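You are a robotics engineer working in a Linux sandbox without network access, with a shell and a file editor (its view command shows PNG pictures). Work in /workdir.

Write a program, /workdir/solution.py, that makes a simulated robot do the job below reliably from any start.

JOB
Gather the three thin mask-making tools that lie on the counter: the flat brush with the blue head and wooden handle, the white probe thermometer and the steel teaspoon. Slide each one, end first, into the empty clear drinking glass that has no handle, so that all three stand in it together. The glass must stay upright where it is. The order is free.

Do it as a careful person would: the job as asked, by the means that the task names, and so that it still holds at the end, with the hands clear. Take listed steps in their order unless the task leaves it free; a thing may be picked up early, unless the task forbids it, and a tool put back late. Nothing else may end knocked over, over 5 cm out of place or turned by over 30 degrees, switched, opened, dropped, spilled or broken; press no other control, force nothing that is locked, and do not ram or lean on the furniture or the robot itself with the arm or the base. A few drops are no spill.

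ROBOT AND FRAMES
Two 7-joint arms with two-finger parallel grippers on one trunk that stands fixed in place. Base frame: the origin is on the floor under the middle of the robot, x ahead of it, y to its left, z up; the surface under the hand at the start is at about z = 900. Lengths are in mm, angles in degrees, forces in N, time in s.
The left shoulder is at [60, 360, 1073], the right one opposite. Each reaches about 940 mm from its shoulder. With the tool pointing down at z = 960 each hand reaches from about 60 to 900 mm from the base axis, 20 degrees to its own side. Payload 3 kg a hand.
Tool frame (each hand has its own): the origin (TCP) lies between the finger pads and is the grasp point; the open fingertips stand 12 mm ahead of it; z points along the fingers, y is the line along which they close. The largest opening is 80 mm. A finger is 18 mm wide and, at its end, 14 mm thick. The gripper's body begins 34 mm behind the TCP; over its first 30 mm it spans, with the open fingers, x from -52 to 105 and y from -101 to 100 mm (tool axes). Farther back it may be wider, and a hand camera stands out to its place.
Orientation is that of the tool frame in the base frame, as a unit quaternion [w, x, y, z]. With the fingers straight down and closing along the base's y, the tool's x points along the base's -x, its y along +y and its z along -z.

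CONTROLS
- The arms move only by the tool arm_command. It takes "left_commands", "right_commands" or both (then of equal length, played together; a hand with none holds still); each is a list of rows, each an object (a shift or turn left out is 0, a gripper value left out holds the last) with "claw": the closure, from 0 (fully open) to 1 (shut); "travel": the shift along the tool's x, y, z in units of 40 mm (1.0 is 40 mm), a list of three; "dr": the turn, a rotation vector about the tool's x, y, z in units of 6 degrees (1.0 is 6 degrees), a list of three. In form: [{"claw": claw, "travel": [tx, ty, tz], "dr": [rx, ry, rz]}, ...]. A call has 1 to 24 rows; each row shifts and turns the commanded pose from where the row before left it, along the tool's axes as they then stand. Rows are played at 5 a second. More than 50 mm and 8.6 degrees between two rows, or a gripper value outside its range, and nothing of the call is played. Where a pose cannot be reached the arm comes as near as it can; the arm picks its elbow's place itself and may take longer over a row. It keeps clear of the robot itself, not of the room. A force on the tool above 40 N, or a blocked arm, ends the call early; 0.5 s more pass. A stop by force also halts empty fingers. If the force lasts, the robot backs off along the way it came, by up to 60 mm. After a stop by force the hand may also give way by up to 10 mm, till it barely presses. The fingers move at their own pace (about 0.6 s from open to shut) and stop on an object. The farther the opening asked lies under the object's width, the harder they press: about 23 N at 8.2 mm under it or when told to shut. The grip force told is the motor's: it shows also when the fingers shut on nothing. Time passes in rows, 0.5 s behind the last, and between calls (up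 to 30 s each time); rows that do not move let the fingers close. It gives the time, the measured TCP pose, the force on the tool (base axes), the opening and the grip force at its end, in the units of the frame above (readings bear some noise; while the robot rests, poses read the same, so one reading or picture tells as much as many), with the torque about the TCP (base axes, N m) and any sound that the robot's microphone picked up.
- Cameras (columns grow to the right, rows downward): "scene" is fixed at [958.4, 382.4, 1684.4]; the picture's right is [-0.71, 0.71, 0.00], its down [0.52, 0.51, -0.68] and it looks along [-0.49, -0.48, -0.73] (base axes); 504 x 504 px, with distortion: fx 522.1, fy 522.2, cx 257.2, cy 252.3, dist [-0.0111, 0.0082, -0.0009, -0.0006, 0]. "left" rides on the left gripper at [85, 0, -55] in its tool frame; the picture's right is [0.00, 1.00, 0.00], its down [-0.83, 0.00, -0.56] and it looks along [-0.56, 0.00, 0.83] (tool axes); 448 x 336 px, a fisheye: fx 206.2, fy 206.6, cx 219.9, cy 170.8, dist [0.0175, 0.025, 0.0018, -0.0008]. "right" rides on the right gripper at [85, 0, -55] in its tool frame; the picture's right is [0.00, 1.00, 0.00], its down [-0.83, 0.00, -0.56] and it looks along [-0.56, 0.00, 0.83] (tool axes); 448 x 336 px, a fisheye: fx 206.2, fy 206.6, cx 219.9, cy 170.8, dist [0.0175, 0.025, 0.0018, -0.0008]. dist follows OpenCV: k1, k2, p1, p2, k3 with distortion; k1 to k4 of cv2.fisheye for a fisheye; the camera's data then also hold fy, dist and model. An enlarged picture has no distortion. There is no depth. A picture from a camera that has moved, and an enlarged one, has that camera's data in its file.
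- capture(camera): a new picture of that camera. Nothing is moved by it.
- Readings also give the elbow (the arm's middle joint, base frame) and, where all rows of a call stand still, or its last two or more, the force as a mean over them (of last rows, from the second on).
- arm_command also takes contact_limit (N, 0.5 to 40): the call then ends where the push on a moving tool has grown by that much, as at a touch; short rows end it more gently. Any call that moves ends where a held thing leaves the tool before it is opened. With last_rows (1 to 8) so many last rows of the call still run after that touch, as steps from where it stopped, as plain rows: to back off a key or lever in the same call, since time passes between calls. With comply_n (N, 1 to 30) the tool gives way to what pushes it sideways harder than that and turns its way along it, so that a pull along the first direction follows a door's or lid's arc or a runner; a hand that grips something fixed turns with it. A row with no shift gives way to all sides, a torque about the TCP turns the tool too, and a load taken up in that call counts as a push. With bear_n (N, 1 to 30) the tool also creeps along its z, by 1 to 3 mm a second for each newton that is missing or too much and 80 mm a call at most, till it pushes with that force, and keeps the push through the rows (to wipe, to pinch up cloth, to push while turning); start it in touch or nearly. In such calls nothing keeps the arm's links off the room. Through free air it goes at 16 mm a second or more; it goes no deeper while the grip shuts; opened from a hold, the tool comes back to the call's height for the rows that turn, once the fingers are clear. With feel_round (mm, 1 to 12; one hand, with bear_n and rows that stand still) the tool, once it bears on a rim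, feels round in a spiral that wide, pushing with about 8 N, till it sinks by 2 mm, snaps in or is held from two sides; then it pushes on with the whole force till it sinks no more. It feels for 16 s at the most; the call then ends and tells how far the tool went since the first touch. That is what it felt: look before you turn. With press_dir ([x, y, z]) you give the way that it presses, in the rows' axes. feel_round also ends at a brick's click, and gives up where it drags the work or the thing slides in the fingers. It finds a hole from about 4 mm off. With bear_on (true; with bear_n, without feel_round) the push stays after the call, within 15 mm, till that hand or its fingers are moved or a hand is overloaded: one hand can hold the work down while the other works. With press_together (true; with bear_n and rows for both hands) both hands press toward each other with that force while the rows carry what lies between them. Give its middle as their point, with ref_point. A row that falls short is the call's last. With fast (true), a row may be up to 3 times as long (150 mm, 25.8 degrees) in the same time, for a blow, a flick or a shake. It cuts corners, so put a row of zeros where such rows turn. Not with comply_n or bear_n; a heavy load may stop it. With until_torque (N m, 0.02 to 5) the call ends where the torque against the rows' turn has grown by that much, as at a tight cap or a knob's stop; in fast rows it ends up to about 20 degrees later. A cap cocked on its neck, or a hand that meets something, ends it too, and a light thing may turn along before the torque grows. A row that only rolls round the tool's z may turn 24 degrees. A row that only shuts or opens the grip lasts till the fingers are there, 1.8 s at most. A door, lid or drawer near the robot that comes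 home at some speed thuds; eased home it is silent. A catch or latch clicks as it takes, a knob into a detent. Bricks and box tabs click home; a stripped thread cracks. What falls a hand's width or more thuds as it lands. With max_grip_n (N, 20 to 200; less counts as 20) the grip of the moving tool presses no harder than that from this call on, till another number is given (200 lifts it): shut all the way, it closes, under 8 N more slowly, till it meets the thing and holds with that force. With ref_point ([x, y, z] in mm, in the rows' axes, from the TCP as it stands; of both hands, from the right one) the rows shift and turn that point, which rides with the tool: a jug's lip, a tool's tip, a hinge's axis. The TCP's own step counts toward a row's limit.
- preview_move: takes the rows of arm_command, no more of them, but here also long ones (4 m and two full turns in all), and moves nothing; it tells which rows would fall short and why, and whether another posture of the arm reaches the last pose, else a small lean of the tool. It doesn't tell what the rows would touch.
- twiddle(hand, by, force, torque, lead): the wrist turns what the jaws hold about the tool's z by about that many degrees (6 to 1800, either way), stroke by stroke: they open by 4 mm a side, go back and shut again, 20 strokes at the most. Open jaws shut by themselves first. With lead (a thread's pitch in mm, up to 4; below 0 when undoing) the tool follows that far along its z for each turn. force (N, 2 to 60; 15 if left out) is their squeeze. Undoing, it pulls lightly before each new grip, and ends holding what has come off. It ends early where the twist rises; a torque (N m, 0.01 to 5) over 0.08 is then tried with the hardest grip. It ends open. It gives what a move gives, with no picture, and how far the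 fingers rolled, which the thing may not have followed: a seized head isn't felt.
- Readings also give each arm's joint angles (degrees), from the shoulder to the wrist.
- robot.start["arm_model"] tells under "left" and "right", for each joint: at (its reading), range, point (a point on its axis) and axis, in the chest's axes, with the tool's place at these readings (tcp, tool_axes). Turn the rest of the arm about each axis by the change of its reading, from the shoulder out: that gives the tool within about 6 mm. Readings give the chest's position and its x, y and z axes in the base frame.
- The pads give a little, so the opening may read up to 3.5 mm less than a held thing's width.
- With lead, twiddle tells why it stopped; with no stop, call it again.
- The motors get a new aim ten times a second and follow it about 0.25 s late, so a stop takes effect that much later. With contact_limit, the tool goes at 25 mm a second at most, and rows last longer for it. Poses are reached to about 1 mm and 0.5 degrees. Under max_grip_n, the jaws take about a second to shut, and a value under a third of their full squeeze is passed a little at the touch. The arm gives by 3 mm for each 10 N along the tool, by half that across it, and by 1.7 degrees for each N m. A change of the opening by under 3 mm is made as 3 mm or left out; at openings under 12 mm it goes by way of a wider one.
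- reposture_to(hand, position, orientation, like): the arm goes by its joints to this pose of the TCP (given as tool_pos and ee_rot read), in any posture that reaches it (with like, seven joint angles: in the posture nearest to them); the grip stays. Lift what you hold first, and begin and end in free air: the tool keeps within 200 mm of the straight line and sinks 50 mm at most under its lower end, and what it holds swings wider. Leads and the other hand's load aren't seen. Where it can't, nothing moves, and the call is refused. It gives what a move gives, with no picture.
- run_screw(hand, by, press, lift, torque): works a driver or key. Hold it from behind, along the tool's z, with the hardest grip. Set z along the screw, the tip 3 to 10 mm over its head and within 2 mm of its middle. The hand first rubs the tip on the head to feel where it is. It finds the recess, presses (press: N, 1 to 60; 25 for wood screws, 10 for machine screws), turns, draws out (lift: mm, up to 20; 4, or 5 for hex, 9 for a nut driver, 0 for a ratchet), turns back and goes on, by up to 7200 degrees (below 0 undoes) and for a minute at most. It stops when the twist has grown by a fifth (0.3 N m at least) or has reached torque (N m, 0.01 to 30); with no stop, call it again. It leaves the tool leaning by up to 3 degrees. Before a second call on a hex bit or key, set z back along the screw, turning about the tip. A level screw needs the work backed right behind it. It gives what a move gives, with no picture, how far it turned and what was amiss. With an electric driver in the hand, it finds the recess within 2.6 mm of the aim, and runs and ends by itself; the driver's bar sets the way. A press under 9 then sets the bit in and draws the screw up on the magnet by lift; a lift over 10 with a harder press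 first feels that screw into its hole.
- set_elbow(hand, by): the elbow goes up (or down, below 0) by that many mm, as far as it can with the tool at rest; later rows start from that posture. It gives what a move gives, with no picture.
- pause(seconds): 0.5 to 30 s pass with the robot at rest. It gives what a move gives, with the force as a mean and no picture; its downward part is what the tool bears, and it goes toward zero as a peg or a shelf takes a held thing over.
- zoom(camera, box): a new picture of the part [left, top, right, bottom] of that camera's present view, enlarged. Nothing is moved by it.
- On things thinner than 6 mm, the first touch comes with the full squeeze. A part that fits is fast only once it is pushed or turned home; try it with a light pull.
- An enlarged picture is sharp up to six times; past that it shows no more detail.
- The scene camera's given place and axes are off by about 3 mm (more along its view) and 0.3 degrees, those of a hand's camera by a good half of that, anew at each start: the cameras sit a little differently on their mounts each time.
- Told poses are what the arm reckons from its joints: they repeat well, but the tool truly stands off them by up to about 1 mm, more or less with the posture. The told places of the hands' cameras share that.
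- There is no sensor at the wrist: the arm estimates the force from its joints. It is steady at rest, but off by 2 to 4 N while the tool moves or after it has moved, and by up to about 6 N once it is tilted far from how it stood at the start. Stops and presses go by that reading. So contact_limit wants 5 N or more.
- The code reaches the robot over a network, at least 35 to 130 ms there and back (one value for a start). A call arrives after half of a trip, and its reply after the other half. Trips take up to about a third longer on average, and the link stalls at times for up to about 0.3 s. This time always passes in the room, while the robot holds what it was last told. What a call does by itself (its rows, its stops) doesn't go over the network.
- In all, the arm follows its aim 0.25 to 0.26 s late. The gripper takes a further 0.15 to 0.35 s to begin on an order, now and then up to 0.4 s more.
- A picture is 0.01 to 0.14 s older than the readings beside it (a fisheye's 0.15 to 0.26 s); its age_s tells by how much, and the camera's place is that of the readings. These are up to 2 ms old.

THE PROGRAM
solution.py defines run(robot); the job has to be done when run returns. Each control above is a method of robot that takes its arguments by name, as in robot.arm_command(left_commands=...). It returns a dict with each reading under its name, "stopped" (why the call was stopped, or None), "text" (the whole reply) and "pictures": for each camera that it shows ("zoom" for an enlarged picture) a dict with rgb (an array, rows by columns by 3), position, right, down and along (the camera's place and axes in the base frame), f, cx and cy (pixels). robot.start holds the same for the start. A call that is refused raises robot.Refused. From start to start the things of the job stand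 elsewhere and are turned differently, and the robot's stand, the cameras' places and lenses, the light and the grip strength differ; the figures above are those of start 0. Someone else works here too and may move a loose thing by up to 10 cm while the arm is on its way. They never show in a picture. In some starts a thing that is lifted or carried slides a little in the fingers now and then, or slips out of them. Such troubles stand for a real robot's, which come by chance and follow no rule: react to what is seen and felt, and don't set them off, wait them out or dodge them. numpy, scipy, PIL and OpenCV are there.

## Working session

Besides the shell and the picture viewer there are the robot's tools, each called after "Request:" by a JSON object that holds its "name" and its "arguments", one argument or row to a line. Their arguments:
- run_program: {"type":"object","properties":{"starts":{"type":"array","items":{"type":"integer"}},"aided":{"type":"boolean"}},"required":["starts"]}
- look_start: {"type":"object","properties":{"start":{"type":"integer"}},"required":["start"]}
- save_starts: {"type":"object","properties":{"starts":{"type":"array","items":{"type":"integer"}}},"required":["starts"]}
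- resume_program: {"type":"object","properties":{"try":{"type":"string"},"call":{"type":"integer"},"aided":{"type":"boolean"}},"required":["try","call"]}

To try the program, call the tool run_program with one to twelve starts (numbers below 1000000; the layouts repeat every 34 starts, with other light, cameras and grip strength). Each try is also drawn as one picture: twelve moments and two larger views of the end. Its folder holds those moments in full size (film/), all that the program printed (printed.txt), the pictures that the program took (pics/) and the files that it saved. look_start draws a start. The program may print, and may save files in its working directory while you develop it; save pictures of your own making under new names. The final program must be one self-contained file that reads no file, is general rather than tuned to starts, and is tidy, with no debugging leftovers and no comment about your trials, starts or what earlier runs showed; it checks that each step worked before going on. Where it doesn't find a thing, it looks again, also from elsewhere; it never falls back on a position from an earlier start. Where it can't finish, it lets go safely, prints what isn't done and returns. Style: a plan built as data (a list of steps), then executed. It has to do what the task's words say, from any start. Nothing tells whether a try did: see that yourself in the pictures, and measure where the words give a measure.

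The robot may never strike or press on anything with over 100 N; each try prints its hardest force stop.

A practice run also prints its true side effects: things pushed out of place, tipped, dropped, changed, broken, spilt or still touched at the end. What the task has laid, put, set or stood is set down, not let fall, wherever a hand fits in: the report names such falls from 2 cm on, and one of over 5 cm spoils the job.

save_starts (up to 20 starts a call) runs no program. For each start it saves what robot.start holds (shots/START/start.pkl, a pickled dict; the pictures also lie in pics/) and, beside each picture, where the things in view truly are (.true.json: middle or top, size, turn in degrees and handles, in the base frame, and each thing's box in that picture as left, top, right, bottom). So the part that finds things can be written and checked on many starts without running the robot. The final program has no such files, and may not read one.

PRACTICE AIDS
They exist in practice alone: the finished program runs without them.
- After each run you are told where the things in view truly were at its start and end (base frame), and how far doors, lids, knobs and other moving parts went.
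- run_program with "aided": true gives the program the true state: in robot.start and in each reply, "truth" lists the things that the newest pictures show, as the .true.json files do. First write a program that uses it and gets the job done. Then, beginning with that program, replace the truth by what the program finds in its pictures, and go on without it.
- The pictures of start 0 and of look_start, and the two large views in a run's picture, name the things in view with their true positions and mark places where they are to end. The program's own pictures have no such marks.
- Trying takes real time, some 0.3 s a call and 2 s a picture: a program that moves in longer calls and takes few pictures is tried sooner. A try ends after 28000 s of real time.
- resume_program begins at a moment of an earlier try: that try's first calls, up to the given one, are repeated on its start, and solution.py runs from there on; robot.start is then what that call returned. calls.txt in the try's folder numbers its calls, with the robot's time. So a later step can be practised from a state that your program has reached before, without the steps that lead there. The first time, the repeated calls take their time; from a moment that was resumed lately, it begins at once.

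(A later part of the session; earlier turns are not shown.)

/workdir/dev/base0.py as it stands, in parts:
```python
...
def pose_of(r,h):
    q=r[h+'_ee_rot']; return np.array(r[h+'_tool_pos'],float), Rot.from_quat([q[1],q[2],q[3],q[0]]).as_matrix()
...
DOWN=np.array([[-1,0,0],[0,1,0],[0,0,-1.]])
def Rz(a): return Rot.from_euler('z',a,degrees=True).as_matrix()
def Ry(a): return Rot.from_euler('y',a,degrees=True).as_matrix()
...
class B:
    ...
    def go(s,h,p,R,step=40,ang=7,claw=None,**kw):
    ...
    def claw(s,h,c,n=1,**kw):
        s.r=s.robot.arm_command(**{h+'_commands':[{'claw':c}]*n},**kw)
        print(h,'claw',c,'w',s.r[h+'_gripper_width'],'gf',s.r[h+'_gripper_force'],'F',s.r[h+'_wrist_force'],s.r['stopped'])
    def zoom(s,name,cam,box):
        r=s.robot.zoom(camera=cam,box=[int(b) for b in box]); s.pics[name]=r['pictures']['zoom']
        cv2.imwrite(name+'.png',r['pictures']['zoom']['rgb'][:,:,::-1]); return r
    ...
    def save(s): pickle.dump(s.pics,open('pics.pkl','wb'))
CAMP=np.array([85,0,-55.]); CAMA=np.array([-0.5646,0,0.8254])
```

View /workdir/dev/v.png

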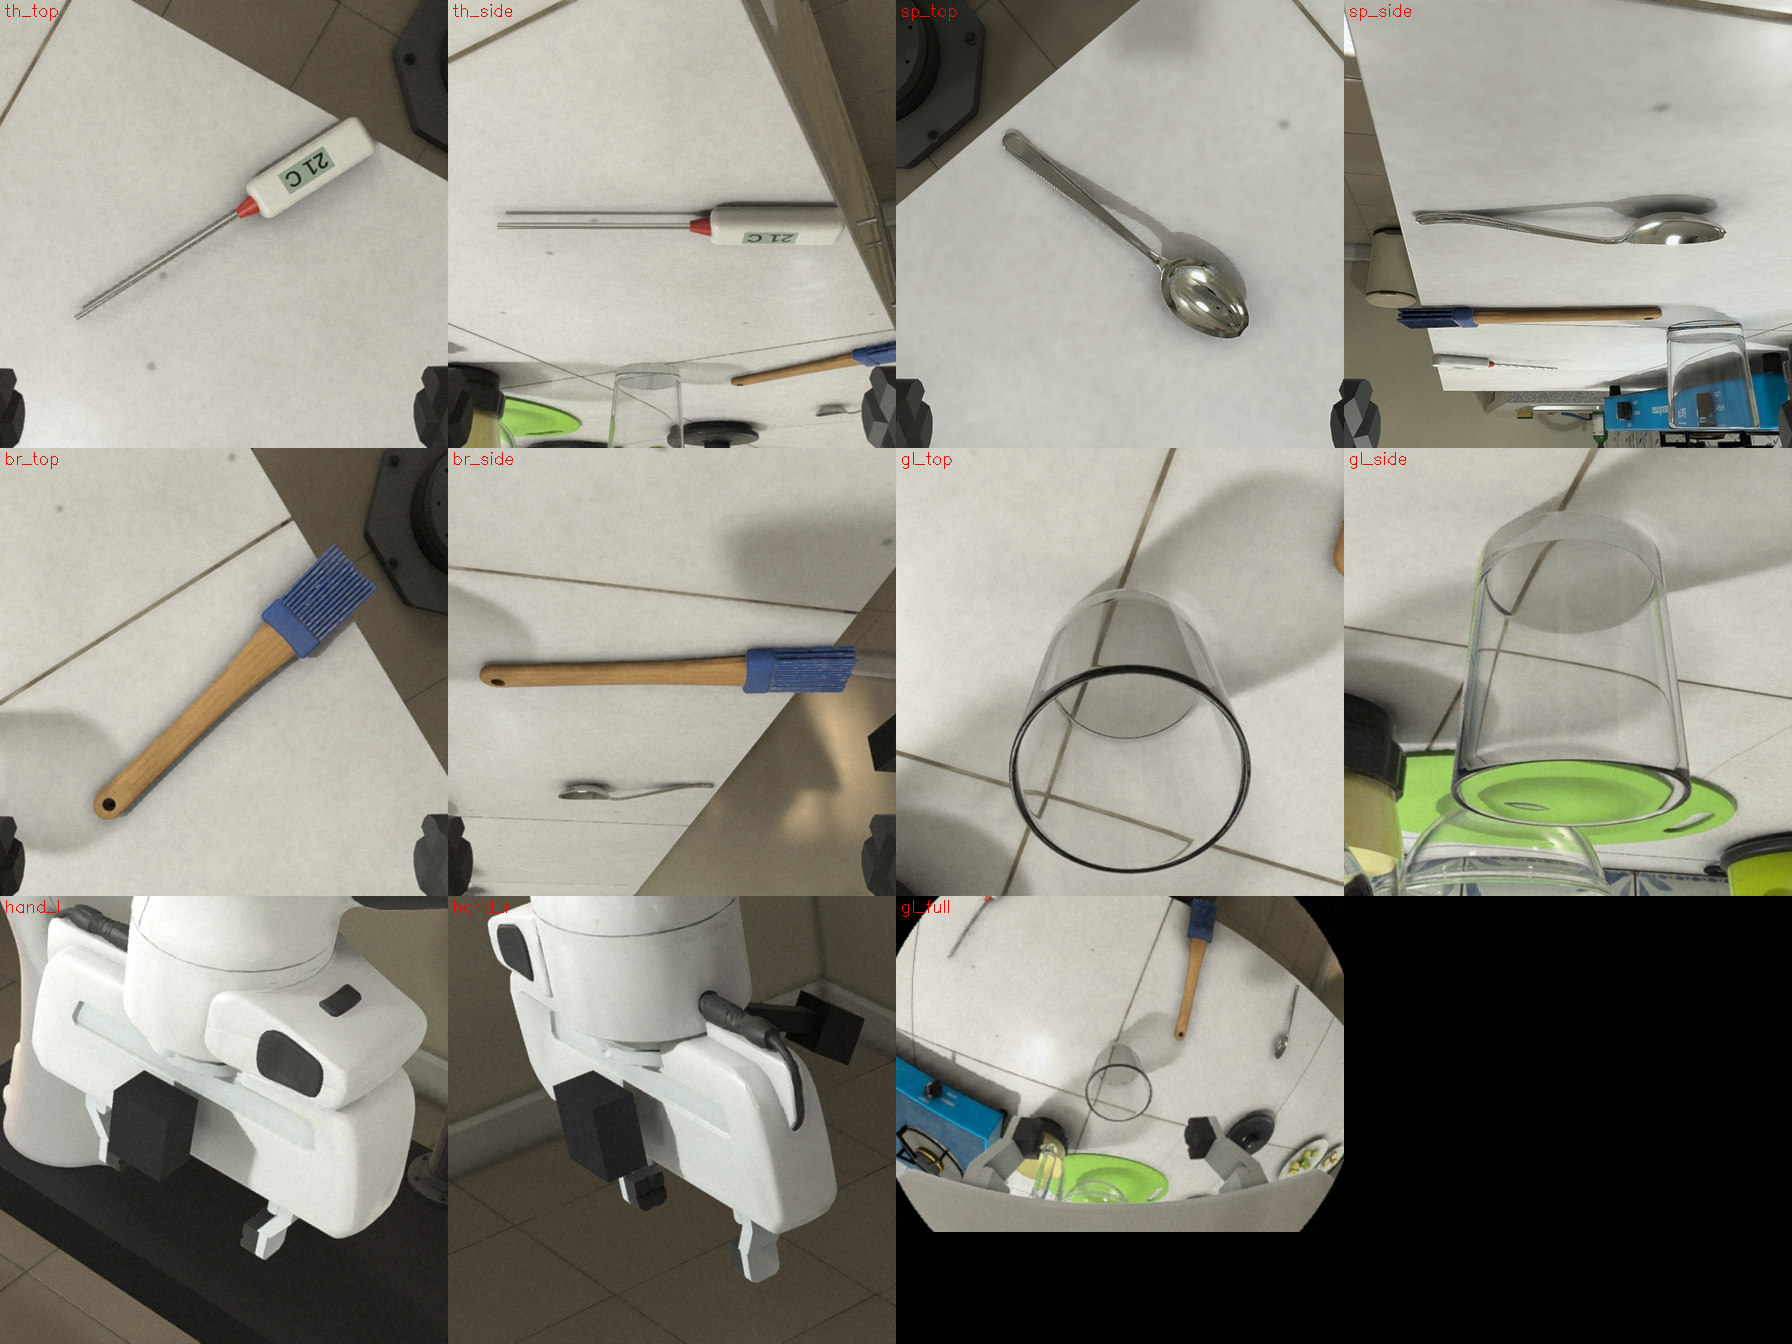

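```bash
cd /workdir; cat > dev/geo.py <<'E'
import numpy as np, cv2
def project(pic,P):
    P=np.asarray(P,float); d=P-pic['position']
    x,y,z=d@pic['right'],d@pic['down'],d@pic['along']
    k=pic.get('dist'); fy=pic.get('fy',pic['f'])
    if pic.get('model')=='fisheye':
        r=np.hypot(x,y)+1e-9; t=np.arctan2(r,z); t2=t*t
        s=t*(1+t2*(k[0]+t2*(k[1]+t2*(k[2]+t2*k[3]))))/r
        a,b=x*s,y*s
    else:
        z=np.maximum(z,1e-3); a,b=x/z,y/z
        if k is not None:
            r2=np.minimum(a*a+b*b,2); g=1+r2*(k[0]+r2*(k[1]+r2*k[4]))
            a,b=a*g+2*k[2]*a*b+k[3]*(r2+2*a*a), b*g+k[2]*(r2+2*b*b)+2*k[3]*a*b
    return np.stack([pic['cx']+pic['f']*a,pic['cy']+fy*b],-1)
def plane(pic,o,u,v,us,vs):
    P=np.asarray(o,float)+us[None,:,None]*np.asarray(u,float)+vs[:,None,None]*np.asarray(v,float)
    m=project(pic,P).astype(np.float32)
    return cv2.remap(pic['rgb'],m[...,0],m[...,1],cv2.INTER_CUBIC)
def grid(im,us,vs,step=10):
    im=im[:,:,::-1].copy()
    for i,u in enumerate(us):
        if abs(u/step-round(u/step))<1e-6:
            im[::6,i]=(0,0,255)
            if round(u)%20==0: cv2.putText(im,str(int(round(u))),(i+1,10),0,0.35,(255,0,0),1)
    for i,v in enumerate(vs):
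        if abs(v/step-round(v/step))<1e-6:
            im[i,::6]=(0,0,255); cv2.putText(im,str(int(round(v))),(1,i-1),0,0.35,(255,0,0),1)
    return im
E
cat > dev/t1.py <<'E'
import sys; sys.path.insert(0,'dev')
from geo import *; import pickle
P=pickle.load(open('runs/003_start0/pics.pkl','rb'))
out=[]
us=np.arange(-110,110,0.2)
for n,c,yaw in [('th',[618,-366,907],-28),('br',[616,-39,907],-168),('sp',[607,169,910],11)]:
    a=np.radians(yaw); u=np.array([np.cos(a),np.sin(a),0]); v=np.array([np.sin(a),-np.cos(a),0])
    vs=np.arange(-22,22,0.2)
    out.append(grid(plane(P[n+'_top'],c,u,v,us,vs),us,vs))
    vs=np.arange(25,-8,-0.2)
    out.append(grid(plane(P[n+'_side'],[c[0],c[1],900],u,[0,0,1],us,vs),us,vs))
a=np.vstack(out)
us=np.arange(-50,50,0.2)
g=[grid(plane(P['gl_top'],[790,-89,992],[1,0,0],[0,-1,0],us,us),us,us)]
p=P['gl_side']; r=p['right'].copy(); r[2]=0
vs=np.arange(110,-20,-0.2)
g.append(grid(plane(p,[790,-89,900],r,[0,0,1],us,vs),us,vs))
g=np.vstack(g); H=max(len(a),len(g))
pad=lambda x: np.vstack([x,np.zeros((H-len(x),)+x.shape[1:],np.uint8)])
cv2.imwrite('dev/v.png',np.hstack([pad(a),pad(g)]))
for n in P: print(n,P[n]['position'],P[n]['along'])
E
python3 dev/t1.py
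```

```text
hand_l [ 958.4  382.4 1684.4] [-0.4853 -0.4832 -0.7288]
hand_r [ 958.4  382.4 1684.4] [-0.4853 -0.4832 -0.7288]
th_top [ 617.  -366.1 1206.6] [ 3.5e-03 -1.0e-04 -1.0e+00]
th_side [ 497.3 -595.1 1060.7] [ 0.4037  0.7588 -0.5112]
sp_top [ 606.8  168.8 1145. ] [-8.0e-04  1.6e-03 -1.0e+00]
sp_side [562.8 388.1 992. ] [ 0.188  -0.9137 -0.3604]
br_side [ 660.9 -293.1 1058.8] [-0.1505  0.846  -0.5114]
br_top [ 598.8  -68.2 1212.2] [ 0.0481  0.0589 -0.9971]
gl_side [ 569.9 -170.8 1058.3] [ 0.85    0.3032 -0.4308]
gl_top [ 666.7 -139.1 1191.9] [ 0.4027  0.1439 -0.904 ]
gl_full [ 666.6 -139.2 1191.9] [ 0.4025  0.1439 -0.9041]
```

View /workdir/dev/v.png

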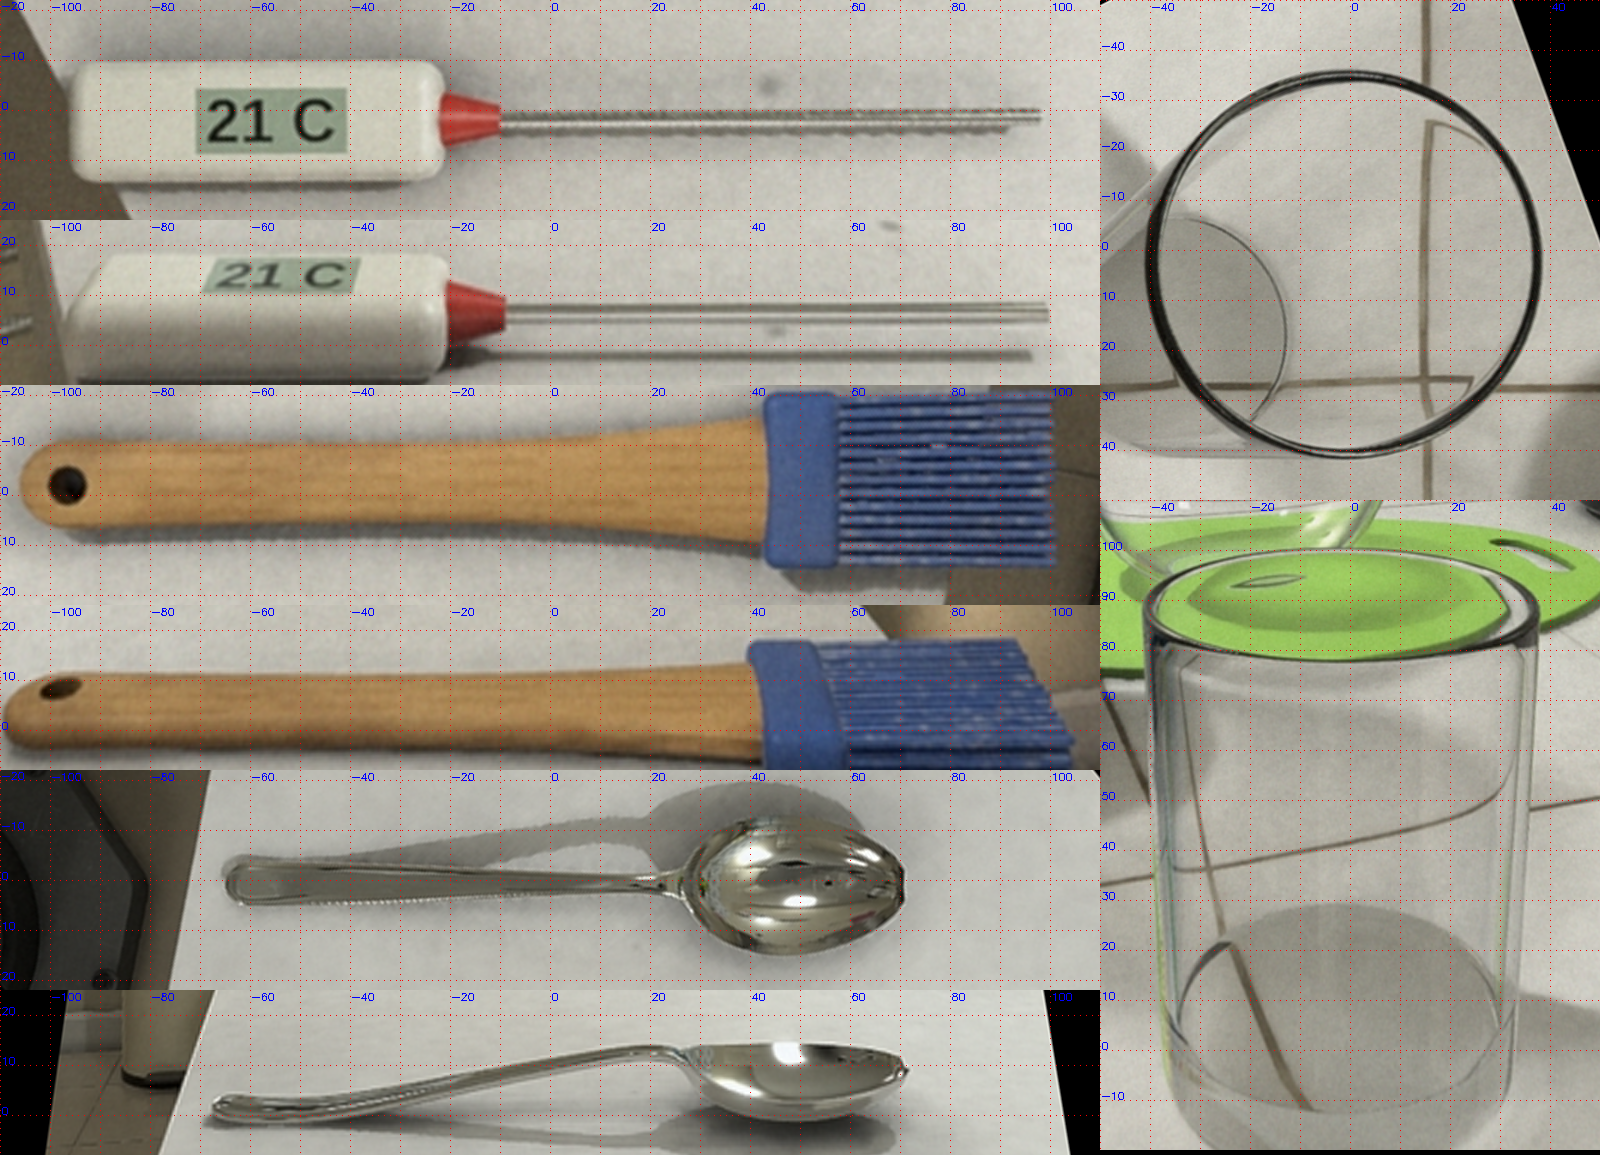

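```bash
cd /workdir; cat dev/base0.py > solution.py; cat >> solution.py <<'E'
def run(robot):
    b=B(robot)
    def look(h,name,pos,tgt,box,up=[0,0,1]):
        a=np.array(tgt,float)-pos; a/=np.linalg.norm(a)
        yaw=np.degrees(np.arctan2(a[1],a[0])); el=np.degrees(np.arccos(-a[2]))
        R=Rz(yaw)@Ry(34.4-el)@DOWN
        b.go(h,np.array(pos)-R@CAMP,R); b.zoom(name,h,box)
        b.pics[name]['hand']=pose_of(b.r,'left')
    P=np.array([560,200,1150.])
    b.go('left',P,DOWN)
    look('right','side',[560,-300,1200],P+[0,0,50],[165,116,275,226])
    b.claw('left',1,2)
    b.go('left',P,Rz(-90)@DOWN)
    b.zoom('front','right',[165,116,275,226]); b.pics['front']['hand']=pose_of(b.r,'left')
    b.go('left',P,Rz(90)@DOWN)
    b.claw('left',0.5,2)
    b.zoom('back','right',[165,116,275,226]); b.pics['back']['hand']=pose_of(b.r,'left')
    b.go('right',[520,-350,1250],DOWN)
    b.go('left',[650,350,1050],DOWN)
    b.claw('left',0.7,2)
    for th in [0,15,30,40,-15,-22,-28]:
        R=Ry(th)@DOWN
        b.go('left',[650,350,935],R)
        r=robot.pause(seconds=0.5); print('F0',r['left_wrist_force']); b.r=r
        b.go('left',[650,350,905],R,step=5,contact_limit=5)
        print(th,b.r['left_tool_pos'],b.r['stopped'],b.r['left_torque'])
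        if th==0: print(b.r['text'])
        b.go('left',[650,350,960],R)
    r=robot.preview_move(left_commands=[{'travel':[-5,0,0]},{'travel':[-5,0,0]},{'dr':[0,0,30]}]); print(r)
    b.save()
E
```

```text
(no output)
```

Request:
{"name": "run_program", "arguments": {
  "starts": [0],
  "aided": true
}}

```text
start 0: the program ran to its end; ended at 62 s after 56 calls; force stops 0; side effects: none; picture: runs/004_start0/film.png
truly, at the start (base frame, mm): flat brush middle [616.0, -39.0, 906.0], turned -168.0 degrees; tumbler middle [790.0, -89.0, 946.0], turned 34.0 degrees; probe thermometer middle [618.0, -366.0, 907.0], turned -28.0 degrees; teaspoon middle [607.0, 169.0, 907.0], turned 11.0 degrees
truly, at the end (base frame, mm): flat brush middle [616.0, -39.0, 906.0], turned -168.0 degrees; tumbler middle [790.0, -89.0, 946.0], turned 34.0 degrees; probe thermometer middle [618.0, -366.0, 907.0], turned -28.0 degrees; teaspoon middle [607.0, 169.0, 907.0], turned 11.0 degrees; blender lid middle [855.0, 250.0, 922.0], turned -90.0 degrees
 0.14]
left go [650. 350. 960.] err [ -94.4 -135.5  173.4] [-10.7  13.4  82.6] F [-0.2, -0.1, 0.6] w 23.9 q [138.4, -98.7, -48.9, 109.8, -82.7, 131.3, -208.9] t 51.4
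left go [650. 350. 935.] err [ -95.5 -135.5  198. ] [-15.8  19.1  82. ] F [-0.9, -0.3, 1.0] w 23.9 q [138.3, -98.7, -48.9, 110.0, -82.6, 131.2, -208.8] t 52.2
F0 [-0.5, -0.1, 0.9]
left go [650. 350. 905.] err [ -99.5 -136.1  224.5] [-15.4  18.8  81.7] F [-0.9, -0.8, 0.9] w 23.9 q [137.9, -98.8, -49.3, 111.0, -82.3, 131.2, -208.6] t 55.9
-22 [550.5, 213.9, 1129.5] None [0.36, -0.14, 0.11]
left go [650. 350. 960.] err [ -99.  -136.   168.6] [-15.4  18.9  81.7] F [-1.6, -0.9, 1.1] w 23.9 q [137.8, -98.9, -49.4, 111.0, -82.3, 131.1, -208.7] t 56.7
left go [650. 350. 935.] err [-100.5 -136.1  192.9] [-19.7  23.8  81. ] F [-1.0, -0.9, 1.6] w 23.9 q [137.6, -99.0, -49.5, 111.4, -82.2, 131.1, -208.5] t 57.5
F0 [-0.9, -1.1, 1.4]
left go [650. 350. 905.] err [-103.2 -136.1  220.1] [-19.6  23.2  80.5] F [-0.1, -0.9, 1.6] w 23.9 q [137.2, -99.3, -49.7, 112.4, -82.4, 131.0, -208.7] t 61.1
-28 [546.8, 213.9, 1125.1] None [0.29, -0.07, 0.1]
left go [650. 350. 960.] err [-103.9 -136.8  164.3] [-19.6  23.2  80.5] F [-0.3, -0.8, 1.9] w 23.9 q [137.2, -99.4, -49.8, 112.6, -82.4, 130.9, -208.6] t 62.0
{'stopped': None, 'text': 'left hand would fall short: row 1, 2, 3 (row 1: joint 2, 7 at its end (1 is at the shoulder); short by 192.0 mm and 1.0 degrees; another posture of the arm reaches the last pose)', 'left hand would fall short': 'row 1, 2, 3 (row 1: joint 2, 7 at its end (1 is at the shoulder); short by 192.0 mm and 1.0 degrees; another posture of the arm reaches the last pose)', 'truth': [{'name': 'flat brush', 'centre': [616.0, -39.0, 906.0], 'size': [206.0, 36.0, 11.0], 'yaw': -168.0, 'tilt': 0, 'foot_top_z': [900.0, 911.0], 'handles': [[654.0, -31.0, 905.0]]}, {'name': 'tumbler', 'centre': [790.0, -89.0, 946.0], 'size': [80.0, 78.0, 92.0], 'yaw': 34.0, 'tilt': 0, 'foot_top_z': [900.0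, 992.0]}, {'name': 'probe thermometer', 'centre': [618.0, -366.0, 907.0], 'size': [196.0, 24.0, 15.0], 'yaw': -28.0, 'tilt': 0, 'foot_top_z': [900.0, 915.0]}, {'name': 'teaspoon', 'centre': [607.0, 169.0, 907.0], 'size': [140.0, 29.0, 14.0], 'yaw': 11.0, 'tilt': 0, 'foot_top_z': [900.0, 914.0], 'handles': [[588.0, 165.0, 907.0]]}, {'name': 'blender lid', 'centre': [855.0, 250.0, 922.0], 'size': [136.0, 136.0, 45.0], 'yaw': -90.0, 'tilt': 0, 'foot_top_z': [900.0, 945.0], 'handles': [[855.0, 250.0, 935.0]]}], 'pictures': {}}
```

```bash
cd /workdir; head -8 runs/004_start0/printed.txt | cut -c1-220; cat > dev/t1.py <<'E'
import sys; sys.path.insert(0,'dev')
from geo import *; import pickle
P=pickle.load(open('runs/004_start0/pics.pkl','rb'))
g=[]
for n,ax in [('side',0),('front',1)]:
    p,R=P[n]['hand']
    us=np.arange(-125,125,1/3); vs=np.arange(-190,30,1/3)
    g.append(grid(plane(P[n],p,R[:,ax],R[:,2],us,vs),us,vs))
    print(R.T@(P[n]['position']-p))
cv2.imwrite('dev/v.png',np.hstack(g))
E
python3 dev/t1.py
```

```text
left go [ 560.  200. 1150.] err [-0.4  0.2 -0.2] [-0.1  0.  -0.1] F [-1.6, -0.3, 2.1] w 80.2 q [19.6, -6.6, -1.9, 114.5, -0.1, 72.1, 17.7] t 1.4
right go [ 560.  -206.6 1239.1] err [-0.2 -0.3  0.8] [ 0.2 -0.3  0.2] F [0.4, -1.0, -0.6] w 80.2 q [20.5, -11.5, -19.2, 116.9, 53.4, 78.8, -102.2] t 5.1
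left claw 1 w 0.0 gf 17.8 F [-1.4, -0.2, 1.7] None
left go [ 560.  200. 1150.] err [-0.3  0.4  0.1] [-0.   0.2 -0.3] F [-0.8, 0.0, 0.4] w 0.0 q [22.9, -6.5, -5.0, 114.3, -0.5, 72.4, -72.2] t 10.1
left go [ 560.  200. 1150.] err [-0.9  0.5  0.1] [-0.2 -0.1  0.3] F [-1.2, -0.5, 0.7] w 0.0 q [123.1, -69.5, -64.6, 109.1, -61.3, 105.1, -208.9] t 17.2
left claw 0.5 w 39.9 gf 0.0 F [-1.1, -0.2, 1.1] None
right go [ 520. -350. 1250.] err [ 0.  -0.1  0.5] [-0.2 -0.1  0.1] F [0.0, -1.0, 1.0] w 80.2 q [-2.1, -17.5, 2.8, 111.1, 0.6, 86.3, 0.5] t 22.4
left go [ 650.  350. 1050.] err [ -84.  -138.6   93.1] [-0.5  0.1 84.4] F [-0.6, -0.9, 1.1] w 39.9 q [141.1, -98.7, -47.1, 107.5, -85.5, 133.0, -208.7] t 23.6
[  -1.9003946  -500.19729961  -49.99729961]
[-500.49012512    3.09077131  -49.80493744]
```

View /workdir/dev/v.png

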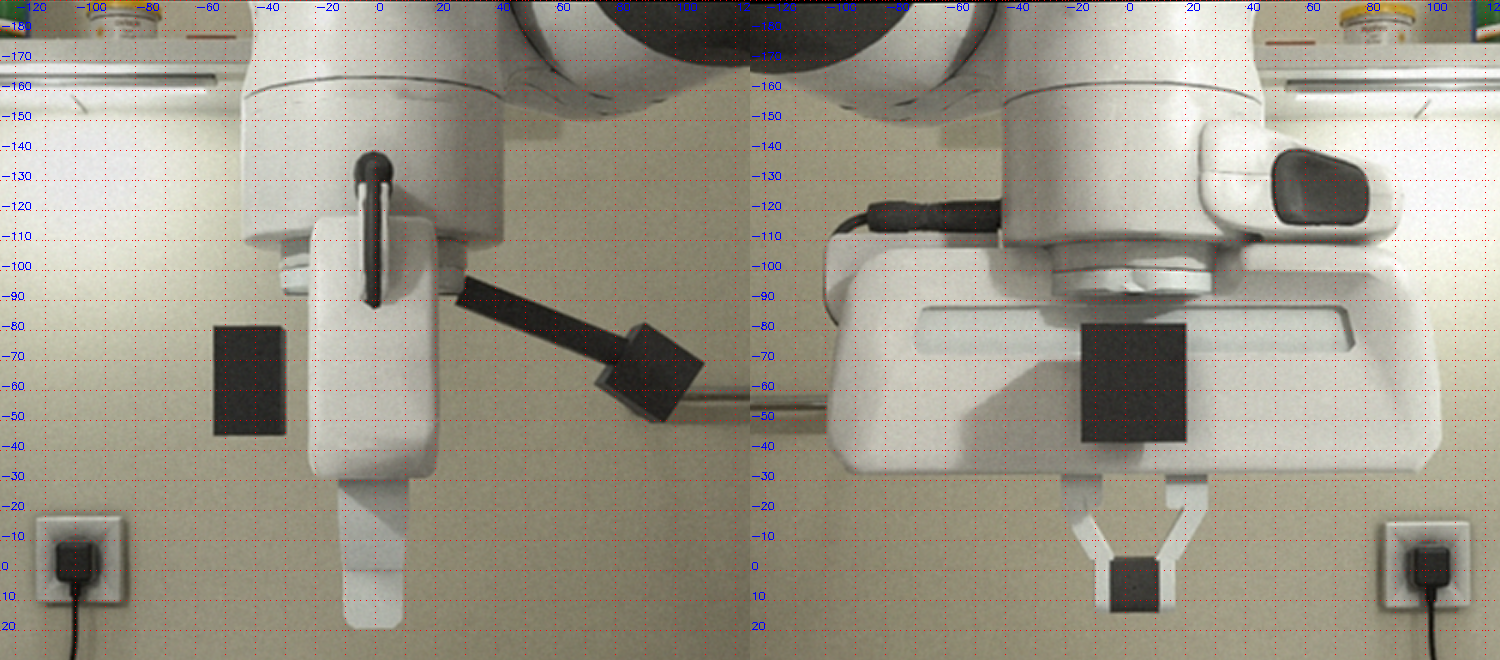

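```bash
cd /workdir; mkdir -p src; cat > src/a_base.py <<'E'
"""Stand the flat brush, the probe thermometer and the teaspoon in the drinking glass.

Lengths are in mm and angles in degrees. A pose is a 4 x 4 matrix in the base frame.
"""
from dataclasses import dataclass, field
from itertools import product

import cv2
import numpy as np
from scipy import ndimage, optimize
from scipy.spatial import cKDTree
from scipy.spatial.transform import Rotation

TOP = 900.0
UP = np.array([0.0, 0.0, 1.0])
DOWN = np.diag([-1.0, 1.0, -1.0])
SIDES = {"left": 1, "right": -1}


class Trouble(Exception):
    """A step did not work out."""


# ---------------------------------------------------------------- geometry

def turn(vector):
    """Rotation matrices for rotation vectors in degrees."""
    vector = np.asarray(vector, float)
    flat = Rotation.from_rotvec(vector.reshape(-1, 3), degrees=True).as_matrix()
    return flat.reshape(vector.shape + (3,))


def about(axis, angle):
    return turn(np.asarray(angle, float)[..., None] * np.eye(3)["xyz".index(axis)])


def turn_of(matrix):
    """Rotation vectors in degrees for rotation matrices."""
    flat = Rotation.from_matrix(matrix.reshape(-1, 3, 3)).as_rotvec(degrees=True)
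    return flat.reshape(matrix.shape[:-1])


def pose(rotation=np.eye(3), position=(0, 0, 0)):
    rotation, position = np.asarray(rotation, float), np.asarray(position, float)
    out = np.zeros(np.broadcast_shapes(rotation.shape[:-2], position.shape[:-1]) + (4, 4))
    out[..., :3, :3], out[..., :3, 3], out[..., 3, 3] = rotation, position, 1
    return out


def shifted(poses, shift):
    return pose(poses[..., :3, :3], poses[..., :3, 3] + shift)


def backed(poses, distance):
    """Hand poses drawn back along their fingers."""
    return shifted(poses, -distance * poses[..., :3, 2])


def place(poses, points):
    """Points given in the poses' own axes, in the base frame."""
    return points @ np.swapaxes(poses[..., :3, :3], -1, -2) + poses[..., None, :3, 3]


def length(vectors):
    return np.sqrt(np.einsum("...i,...i", vectors, vectors))


def unit(vectors):
    return vectors / np.maximum(length(vectors), 1e-9)[..., None]


def heading(vectors):
    return np.degrees(np.arctan2(vectors[..., 1], vectors[..., 0]))


def wrapped(angle):
    return (angle + 180) % 360 - 180


def circle(radius, count, height=0.0):
    angles = np.linspace(0, 2 * np.pi, count, endpoint=False)
    return np.stack([radius * np.cos(angles), radius * np.sin(angles), np.full(count, height)], -1)


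def balls(points, radius):
    return np.concatenate([points, np.broadcast_to(radius, points.shape[:-1])[..., None]], -1)


def swing_twist(rotation):
    """A hand's orientation as a swing away from pointing down, after a twist about the vertical."""
    along = rotation[..., 2]
    tilt = np.degrees(np.arccos(np.clip(-along[..., 2], -1, 1)))
    swing = unit(np.cross(along, UP)) * tilt[..., None]
    return swing, heading((turn(-swing) @ rotation @ DOWN)[..., 0])


def between(first, last, share, laps=0):
    """Poses at these shares of the way; laps adds whole turns to the twist."""
    share = np.asarray(share, float)
    (swing0, twist0), (swing1, twist1) = swing_twist(first[..., :3, :3]), swing_twist(last[..., :3, :3])
    twist = twist0[..., None] + (wrapped(twist1 - twist0) + 360 * laps)[..., None] * share

    def mix(a, b):
        return a[..., None, :] + (b - a)[..., None, :] * share[:, None]

    return pose(turn(mix(swing0, swing1)) @ about("z", twist) @ DOWN, mix(first[..., :3, 3], last[..., :3, 3]))


def refined(way, step, angle):
    """The way with poses put in between, so that no step is longer than given."""
    out = [way[:1]]
    for first, last in zip(way[:-1], way[1:]):
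        span = max(length(last[:3, 3] - first[:3, 3]) / step,
                   length(turn_of(first[:3, :3].T @ last[:3, :3])) / angle)
        count = max(1, int(np.ceil(span)))
        out.append(between(first, last, np.arange(1, count + 1) / count))
    return np.concatenate(out)

E
cat > src/c_arm.py <<'E'

# ---------------------------------------------------------------- the arm's model

CAMERA = pose(about("y", -34.4), (85, 0, -55))
FINGER_BOXES = [((-9, 0, -6), (9, 14, 12)), ((-10, 4, -20), (10, 22, -6)), ((-11, 10, -35), (11, 26, -18))]
HAND_BOXES = [((-20, -102, -125), (20, 102, -34)), ((-53, -17, -84), (-27, 17, -45)),
              ((75, -16, -84), (109, 16, -50)), ((20, -12, -98), (80, 12, -68)),
              ((-46, -90, -150), (46, 90, -108)), ((-48, -48, -265), (48, 48, -108))]
HAND_CORNERS = np.array([corner for box in HAND_BOXES for corner in product(*zip(*box))], float)


def hand_gap(hands, opening, obstacles):
    """Least distance from the hand, at each of these poses, to obstacle balls."""
    flat = hands.reshape(-1, 4, 4).astype(np.float32)
    gaps = np.full(len(flat), 99.0, np.float32)
    middles = flat[:, :3, 3] - 100 * flat[:, :3, 2]
    side = np.array([0, opening / 2, 0])
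    boxes = np.array([np.array(box) + side for box in FINGER_BOXES] + HAND_BOXES, np.float32)
    for lo in range(0, len(flat), 512):
        part = slice(lo, lo + 512)
        near = length(obstacles[:, :3].astype(np.float32) - middles[part, None]) < 225 + obstacles[:, 3]
        which, ball = np.nonzero(near)
        which += lo
        local = np.einsum("ni,nij->nj", obstacles[ball, :3].astype(np.float32) - flat[which, :3, 3], flat[which, :3, :3])
        local[:, 1] = np.abs(local[:, 1])
        least = np.full(len(local), 999, np.float32)
        for low, high in boxes:
            least = np.minimum(least, length(np.maximum(np.maximum(low - local, local - high), 0)))
        np.minimum.at(gaps, which, least - obstacles[ball, 3].astype(np.float32))
    return gaps.reshape(hands.shape[:-2])


def hand_height(hands):
    """How far the hand's body is above the counter."""
    return (hands[..., 2, :3] @ HAND_CORNERS.T).min(-1) + hands[..., 2, 3] - TOP


def ball_gap(these, those):
    """Least distance between each set of balls in these and the balls in those."""
    flat = these.reshape((-1,) + these.shape[-2:]).astype(np.float32)
    gaps = np.full(len(flat), 99.0)
    if len(flat) == 0:
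        return gaps.reshape(these.shape[:-2])
    reach = those[:, 3:] + flat[..., 3].max() + 60
    near = (those[:, :3] > flat[..., :3].min((0, 1)) - reach) & (those[:, :3] < flat[..., :3].max((0, 1)) + reach)
    those = those[near.all(1)]
    for radius in np.unique(np.ceil(those[:, 3])):
        tree = cKDTree(those[np.ceil(those[:, 3]) == radius, :3])
        apart = tree.query(flat[..., :3], distance_upper_bound=radius + flat[..., 3].max() + 60)[0]
        gaps = np.minimum(gaps, (apart - flat[..., 3]).min(1) - radius)
    return gaps.reshape(these.shape[:-2])


class ArmModel:
    """The joints of one arm, worked out for many postures at once."""

    def __init__(self, start, side):
        model = start["arm_model"][side]
        chest = pose(np.array(start["chest axes"]).T, start["chest position"])
        self.rest = np.array(model["at"], float)
        self.low, self.high = np.array(model["range"], float).T
        self.points = place(chest, np.array(model["point"], float))
        self.axes = unit(np.array(model["axis"], float) @ chest[:3, :3].T)
        self.hand = chest @ pose(np.array(model["tool_axes"]).T, model["tcp"])
        self.cross = np.swapaxes(np.cross(self.axes[:, None], np.eye(3)), 1, 2)
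        self.shoulder = self.points[0]

    def forward(self, joints):
        """The hand's poses, and the places and axes of the joints."""
        angles = np.radians(joints - self.rest)[..., None, None]
        turns = np.eye(3) + np.sin(angles) * self.cross + (1 - np.cos(angles)) * (self.cross @ self.cross)
        rotation, point = np.eye(3), self.points[0]
        points, axes = np.empty((2,) + joints.shape + (3,))
        for i, following in enumerate([*self.points[1:], self.hand[:3, 3]]):
            rotation = rotation @ turns[..., i, :, :]
            points[..., i, :], axes[..., i, :] = point, rotation @ self.axes[i]
            point = point + rotation @ (following - self.points[i])
        return pose(rotation @ self.hand[:3, :3], point), points, axes

    def follow(self, joints, ways):
        """Joint angles along each way, and by how much each way is missed at the worst."""
        joints = np.broadcast_to(joints, (len(ways), 7)).copy()
        track, miss = [], np.zeros(len(ways))
        for goal in np.swapaxes(ways, 0, 1):
            for attempt in range(3):
                hand, points, axes = self.forward(joints)
                twist = np.cross(np.swapaxes(hand[:, :3, :3], 1, 2), np.swapaxes(goal[:, :3, :3], 1, 2)).sum(1) / 2
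                error = np.concatenate([goal[:, :3, 3] - hand[:, :3, 3], 250 * twist], 1)
                jacobian = np.concatenate([np.cross(axes, hand[:, None, :3, 3] - points), 250 * axes], 2)
                square = np.swapaxes(jacobian, 1, 2) @ jacobian + 100 * np.eye(6)
                change = np.degrees(jacobian @ np.linalg.solve(square, error[..., None]))[..., 0]
                joints = np.clip(joints + np.clip(change, -25, 25), self.low, self.high)
            miss = np.maximum(miss, length(error))
            track.append(joints)
        return np.stack(track, 1), miss

    def slack(self, joints):
        """How far the joints are from their ends, and the elbow from being stretched."""
        low = np.where(np.arange(7) == 3, 25, self.low)
        return np.minimum(joints - low, self.high - joints).min(-1)

    def links(self, joints):
        """Balls that cover the arm from the elbow to the wrist."""
        points = self.forward(joints)[1]
        shares = np.linspace(0, 1, 6)[:, None]
        centres = points[..., 3:4, :] + shares * (points[..., 4:5, :] - points[..., 3:4, :])
        return balls(centres, np.array([90.0, 75, 70, 75, 80, 90]))

E
cat > dev/t2.py <<'E'
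import re,pickle,time
exec(open('src/a_base.py').read()+open('src/c_arm.py').read())
st=pickle.load(open('shots/0/start.pkl','rb'))
A={s:ArmModel(st,s) for s in SIDES}
q={s:A[s].rest for s in SIDES}
for l in open('runs/003_start0/printed.txt'):
    m=re.match(r'(left|right) go \[(.*?)\] err \[(.*?)\].* q (\[.*\])',l)
    if not m: continue
    s=m[1]; q1=np.array(eval(m[4])); p=np.array(m[2].split(),float)+np.array(m[3].split(),float)
    h0=A[s].forward(q[s])[0]; h1=A[s].forward(q1)[0]
    way=between(h0,h1,np.linspace(0,1,15))
    tr,miss=A[s].follow(q[s],way[None])
    print(s,(h1[:3,3]-p).round(1),miss.round(1),q1,(tr[0,-1]-q1).round(0), (A[s].forward(tr[0,-1])[1][3]-A[s].forward(q1)[1][3]).round(0))
    q[s]=q1
t=time.time(); A[s].follow(q[s],np.tile(way[None],(300,1,1,1))); print(time.time()-t)
E
python3 dev/t2.py
```

```text
right [-1.  -0.4  0.2] [0.] [  4.4  29.8   3.1  68.9 -15.  112.9 -24.2] [-0.  0.  0. -0. -0.  0.  0.] [ 0. -0. -0.]
right [-0.3 -0.2  0. ] [0.] [ -14.4   -6.    -9.3  131.    29.2   56.6 -102.6] [-2.  0.  2. -0.  0.  0. -0.] [1. 1. 0.]
left [-0.3  0.2  0.5] [0.] [ 14.1 -21.5 -10.4 114.4  -3.6  86.7   4.5] [ 1. -0. -1. -0. -0.  0.  0.] [ 0.  2. -0.]
left [ 0.4 -0.  -0.7] [0.] [ 24.3  38.4  -0.6  63.5  -9.4 111.2 -17.1] [-0. -0.  0.  0. -0.  0.  0.] [0. 0. 0.]
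left [ 0.3 -0.1  0.5] [0.] [   2.     1.    -2.3  132.3   47.2   49.5 -111.7] [-2. -0.  2.  0. -0. -0.  0.] [-0.  0.  0.]
left [-0.1 -0.1  0.5] [0.] [-14.5 -20.2   7.4 113.4   2.6  87.2  -7.8] [ 3.  0. -2.  0. -1. -0.  1.] [-1.  5.  0.]
right [-0.4 -1.1 -0.3] [0.] [-13.2 -17.5  23.  116.8   6.8  79.6   7.7] [ 0.  0. -0.  0. -0. -0.  0.] [ 0. -1.  0.]
right [-0.4 -0.5 -0.8] [0.] [  -6.3   12.4   16.8  108.7   24.5   62.  -102.2] [-3.  0.  3.  0. -1. -0.  1.] [ 1. -3. -0.]
right [-0.3 -1.   0.3] [0.] [ -2.8  -7.7  19.1 108.    2.5  79.  -28.9] [ 1.  0. -1.  0. -0. -0.  0.] [ 0. -0.  0.]
right [-0.5 -0.1 -0.3] [1.3] [ 31.9  54.5  11.9  25.5 -23.4 127.8 -26.7] [-4. -2. 10.  5. -7. -1.  3.] [-1. -8. 13.]
right [-0.7  0.1  0. ] [377.8] [  5.4  -6.8  11.6 107.1   1.6  79.8  -3.7] [  25.   95.   -7. -101.  -55.   92.  -43.] [ 231.  145. -396.]
right [ 0.  -0.1 -0.2] [0.] [  7.4   7.2  12.8 123.7  -5.   19.2   4.2] [-0.  0.  0. -0. -0.  0.  0.] [ 0. -0. -0.]
right [-0.6  0.4  0.3] [0.] [  4.8  -0.3  11.7 100.    0.   79.9  -3.6] [-0.  0.  0. -0.  0.  0. -0.] [ 0.  0. -0.]
right [-0.4 -0.1 -0. ] [0.9] [ 16.6  52.9  11.2  28.1  -8.8 108.5   2. ] [-1. -2.  0.  3. -0. -2.  0.] [-3. -3.  9.]
0.1058950424194336
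```

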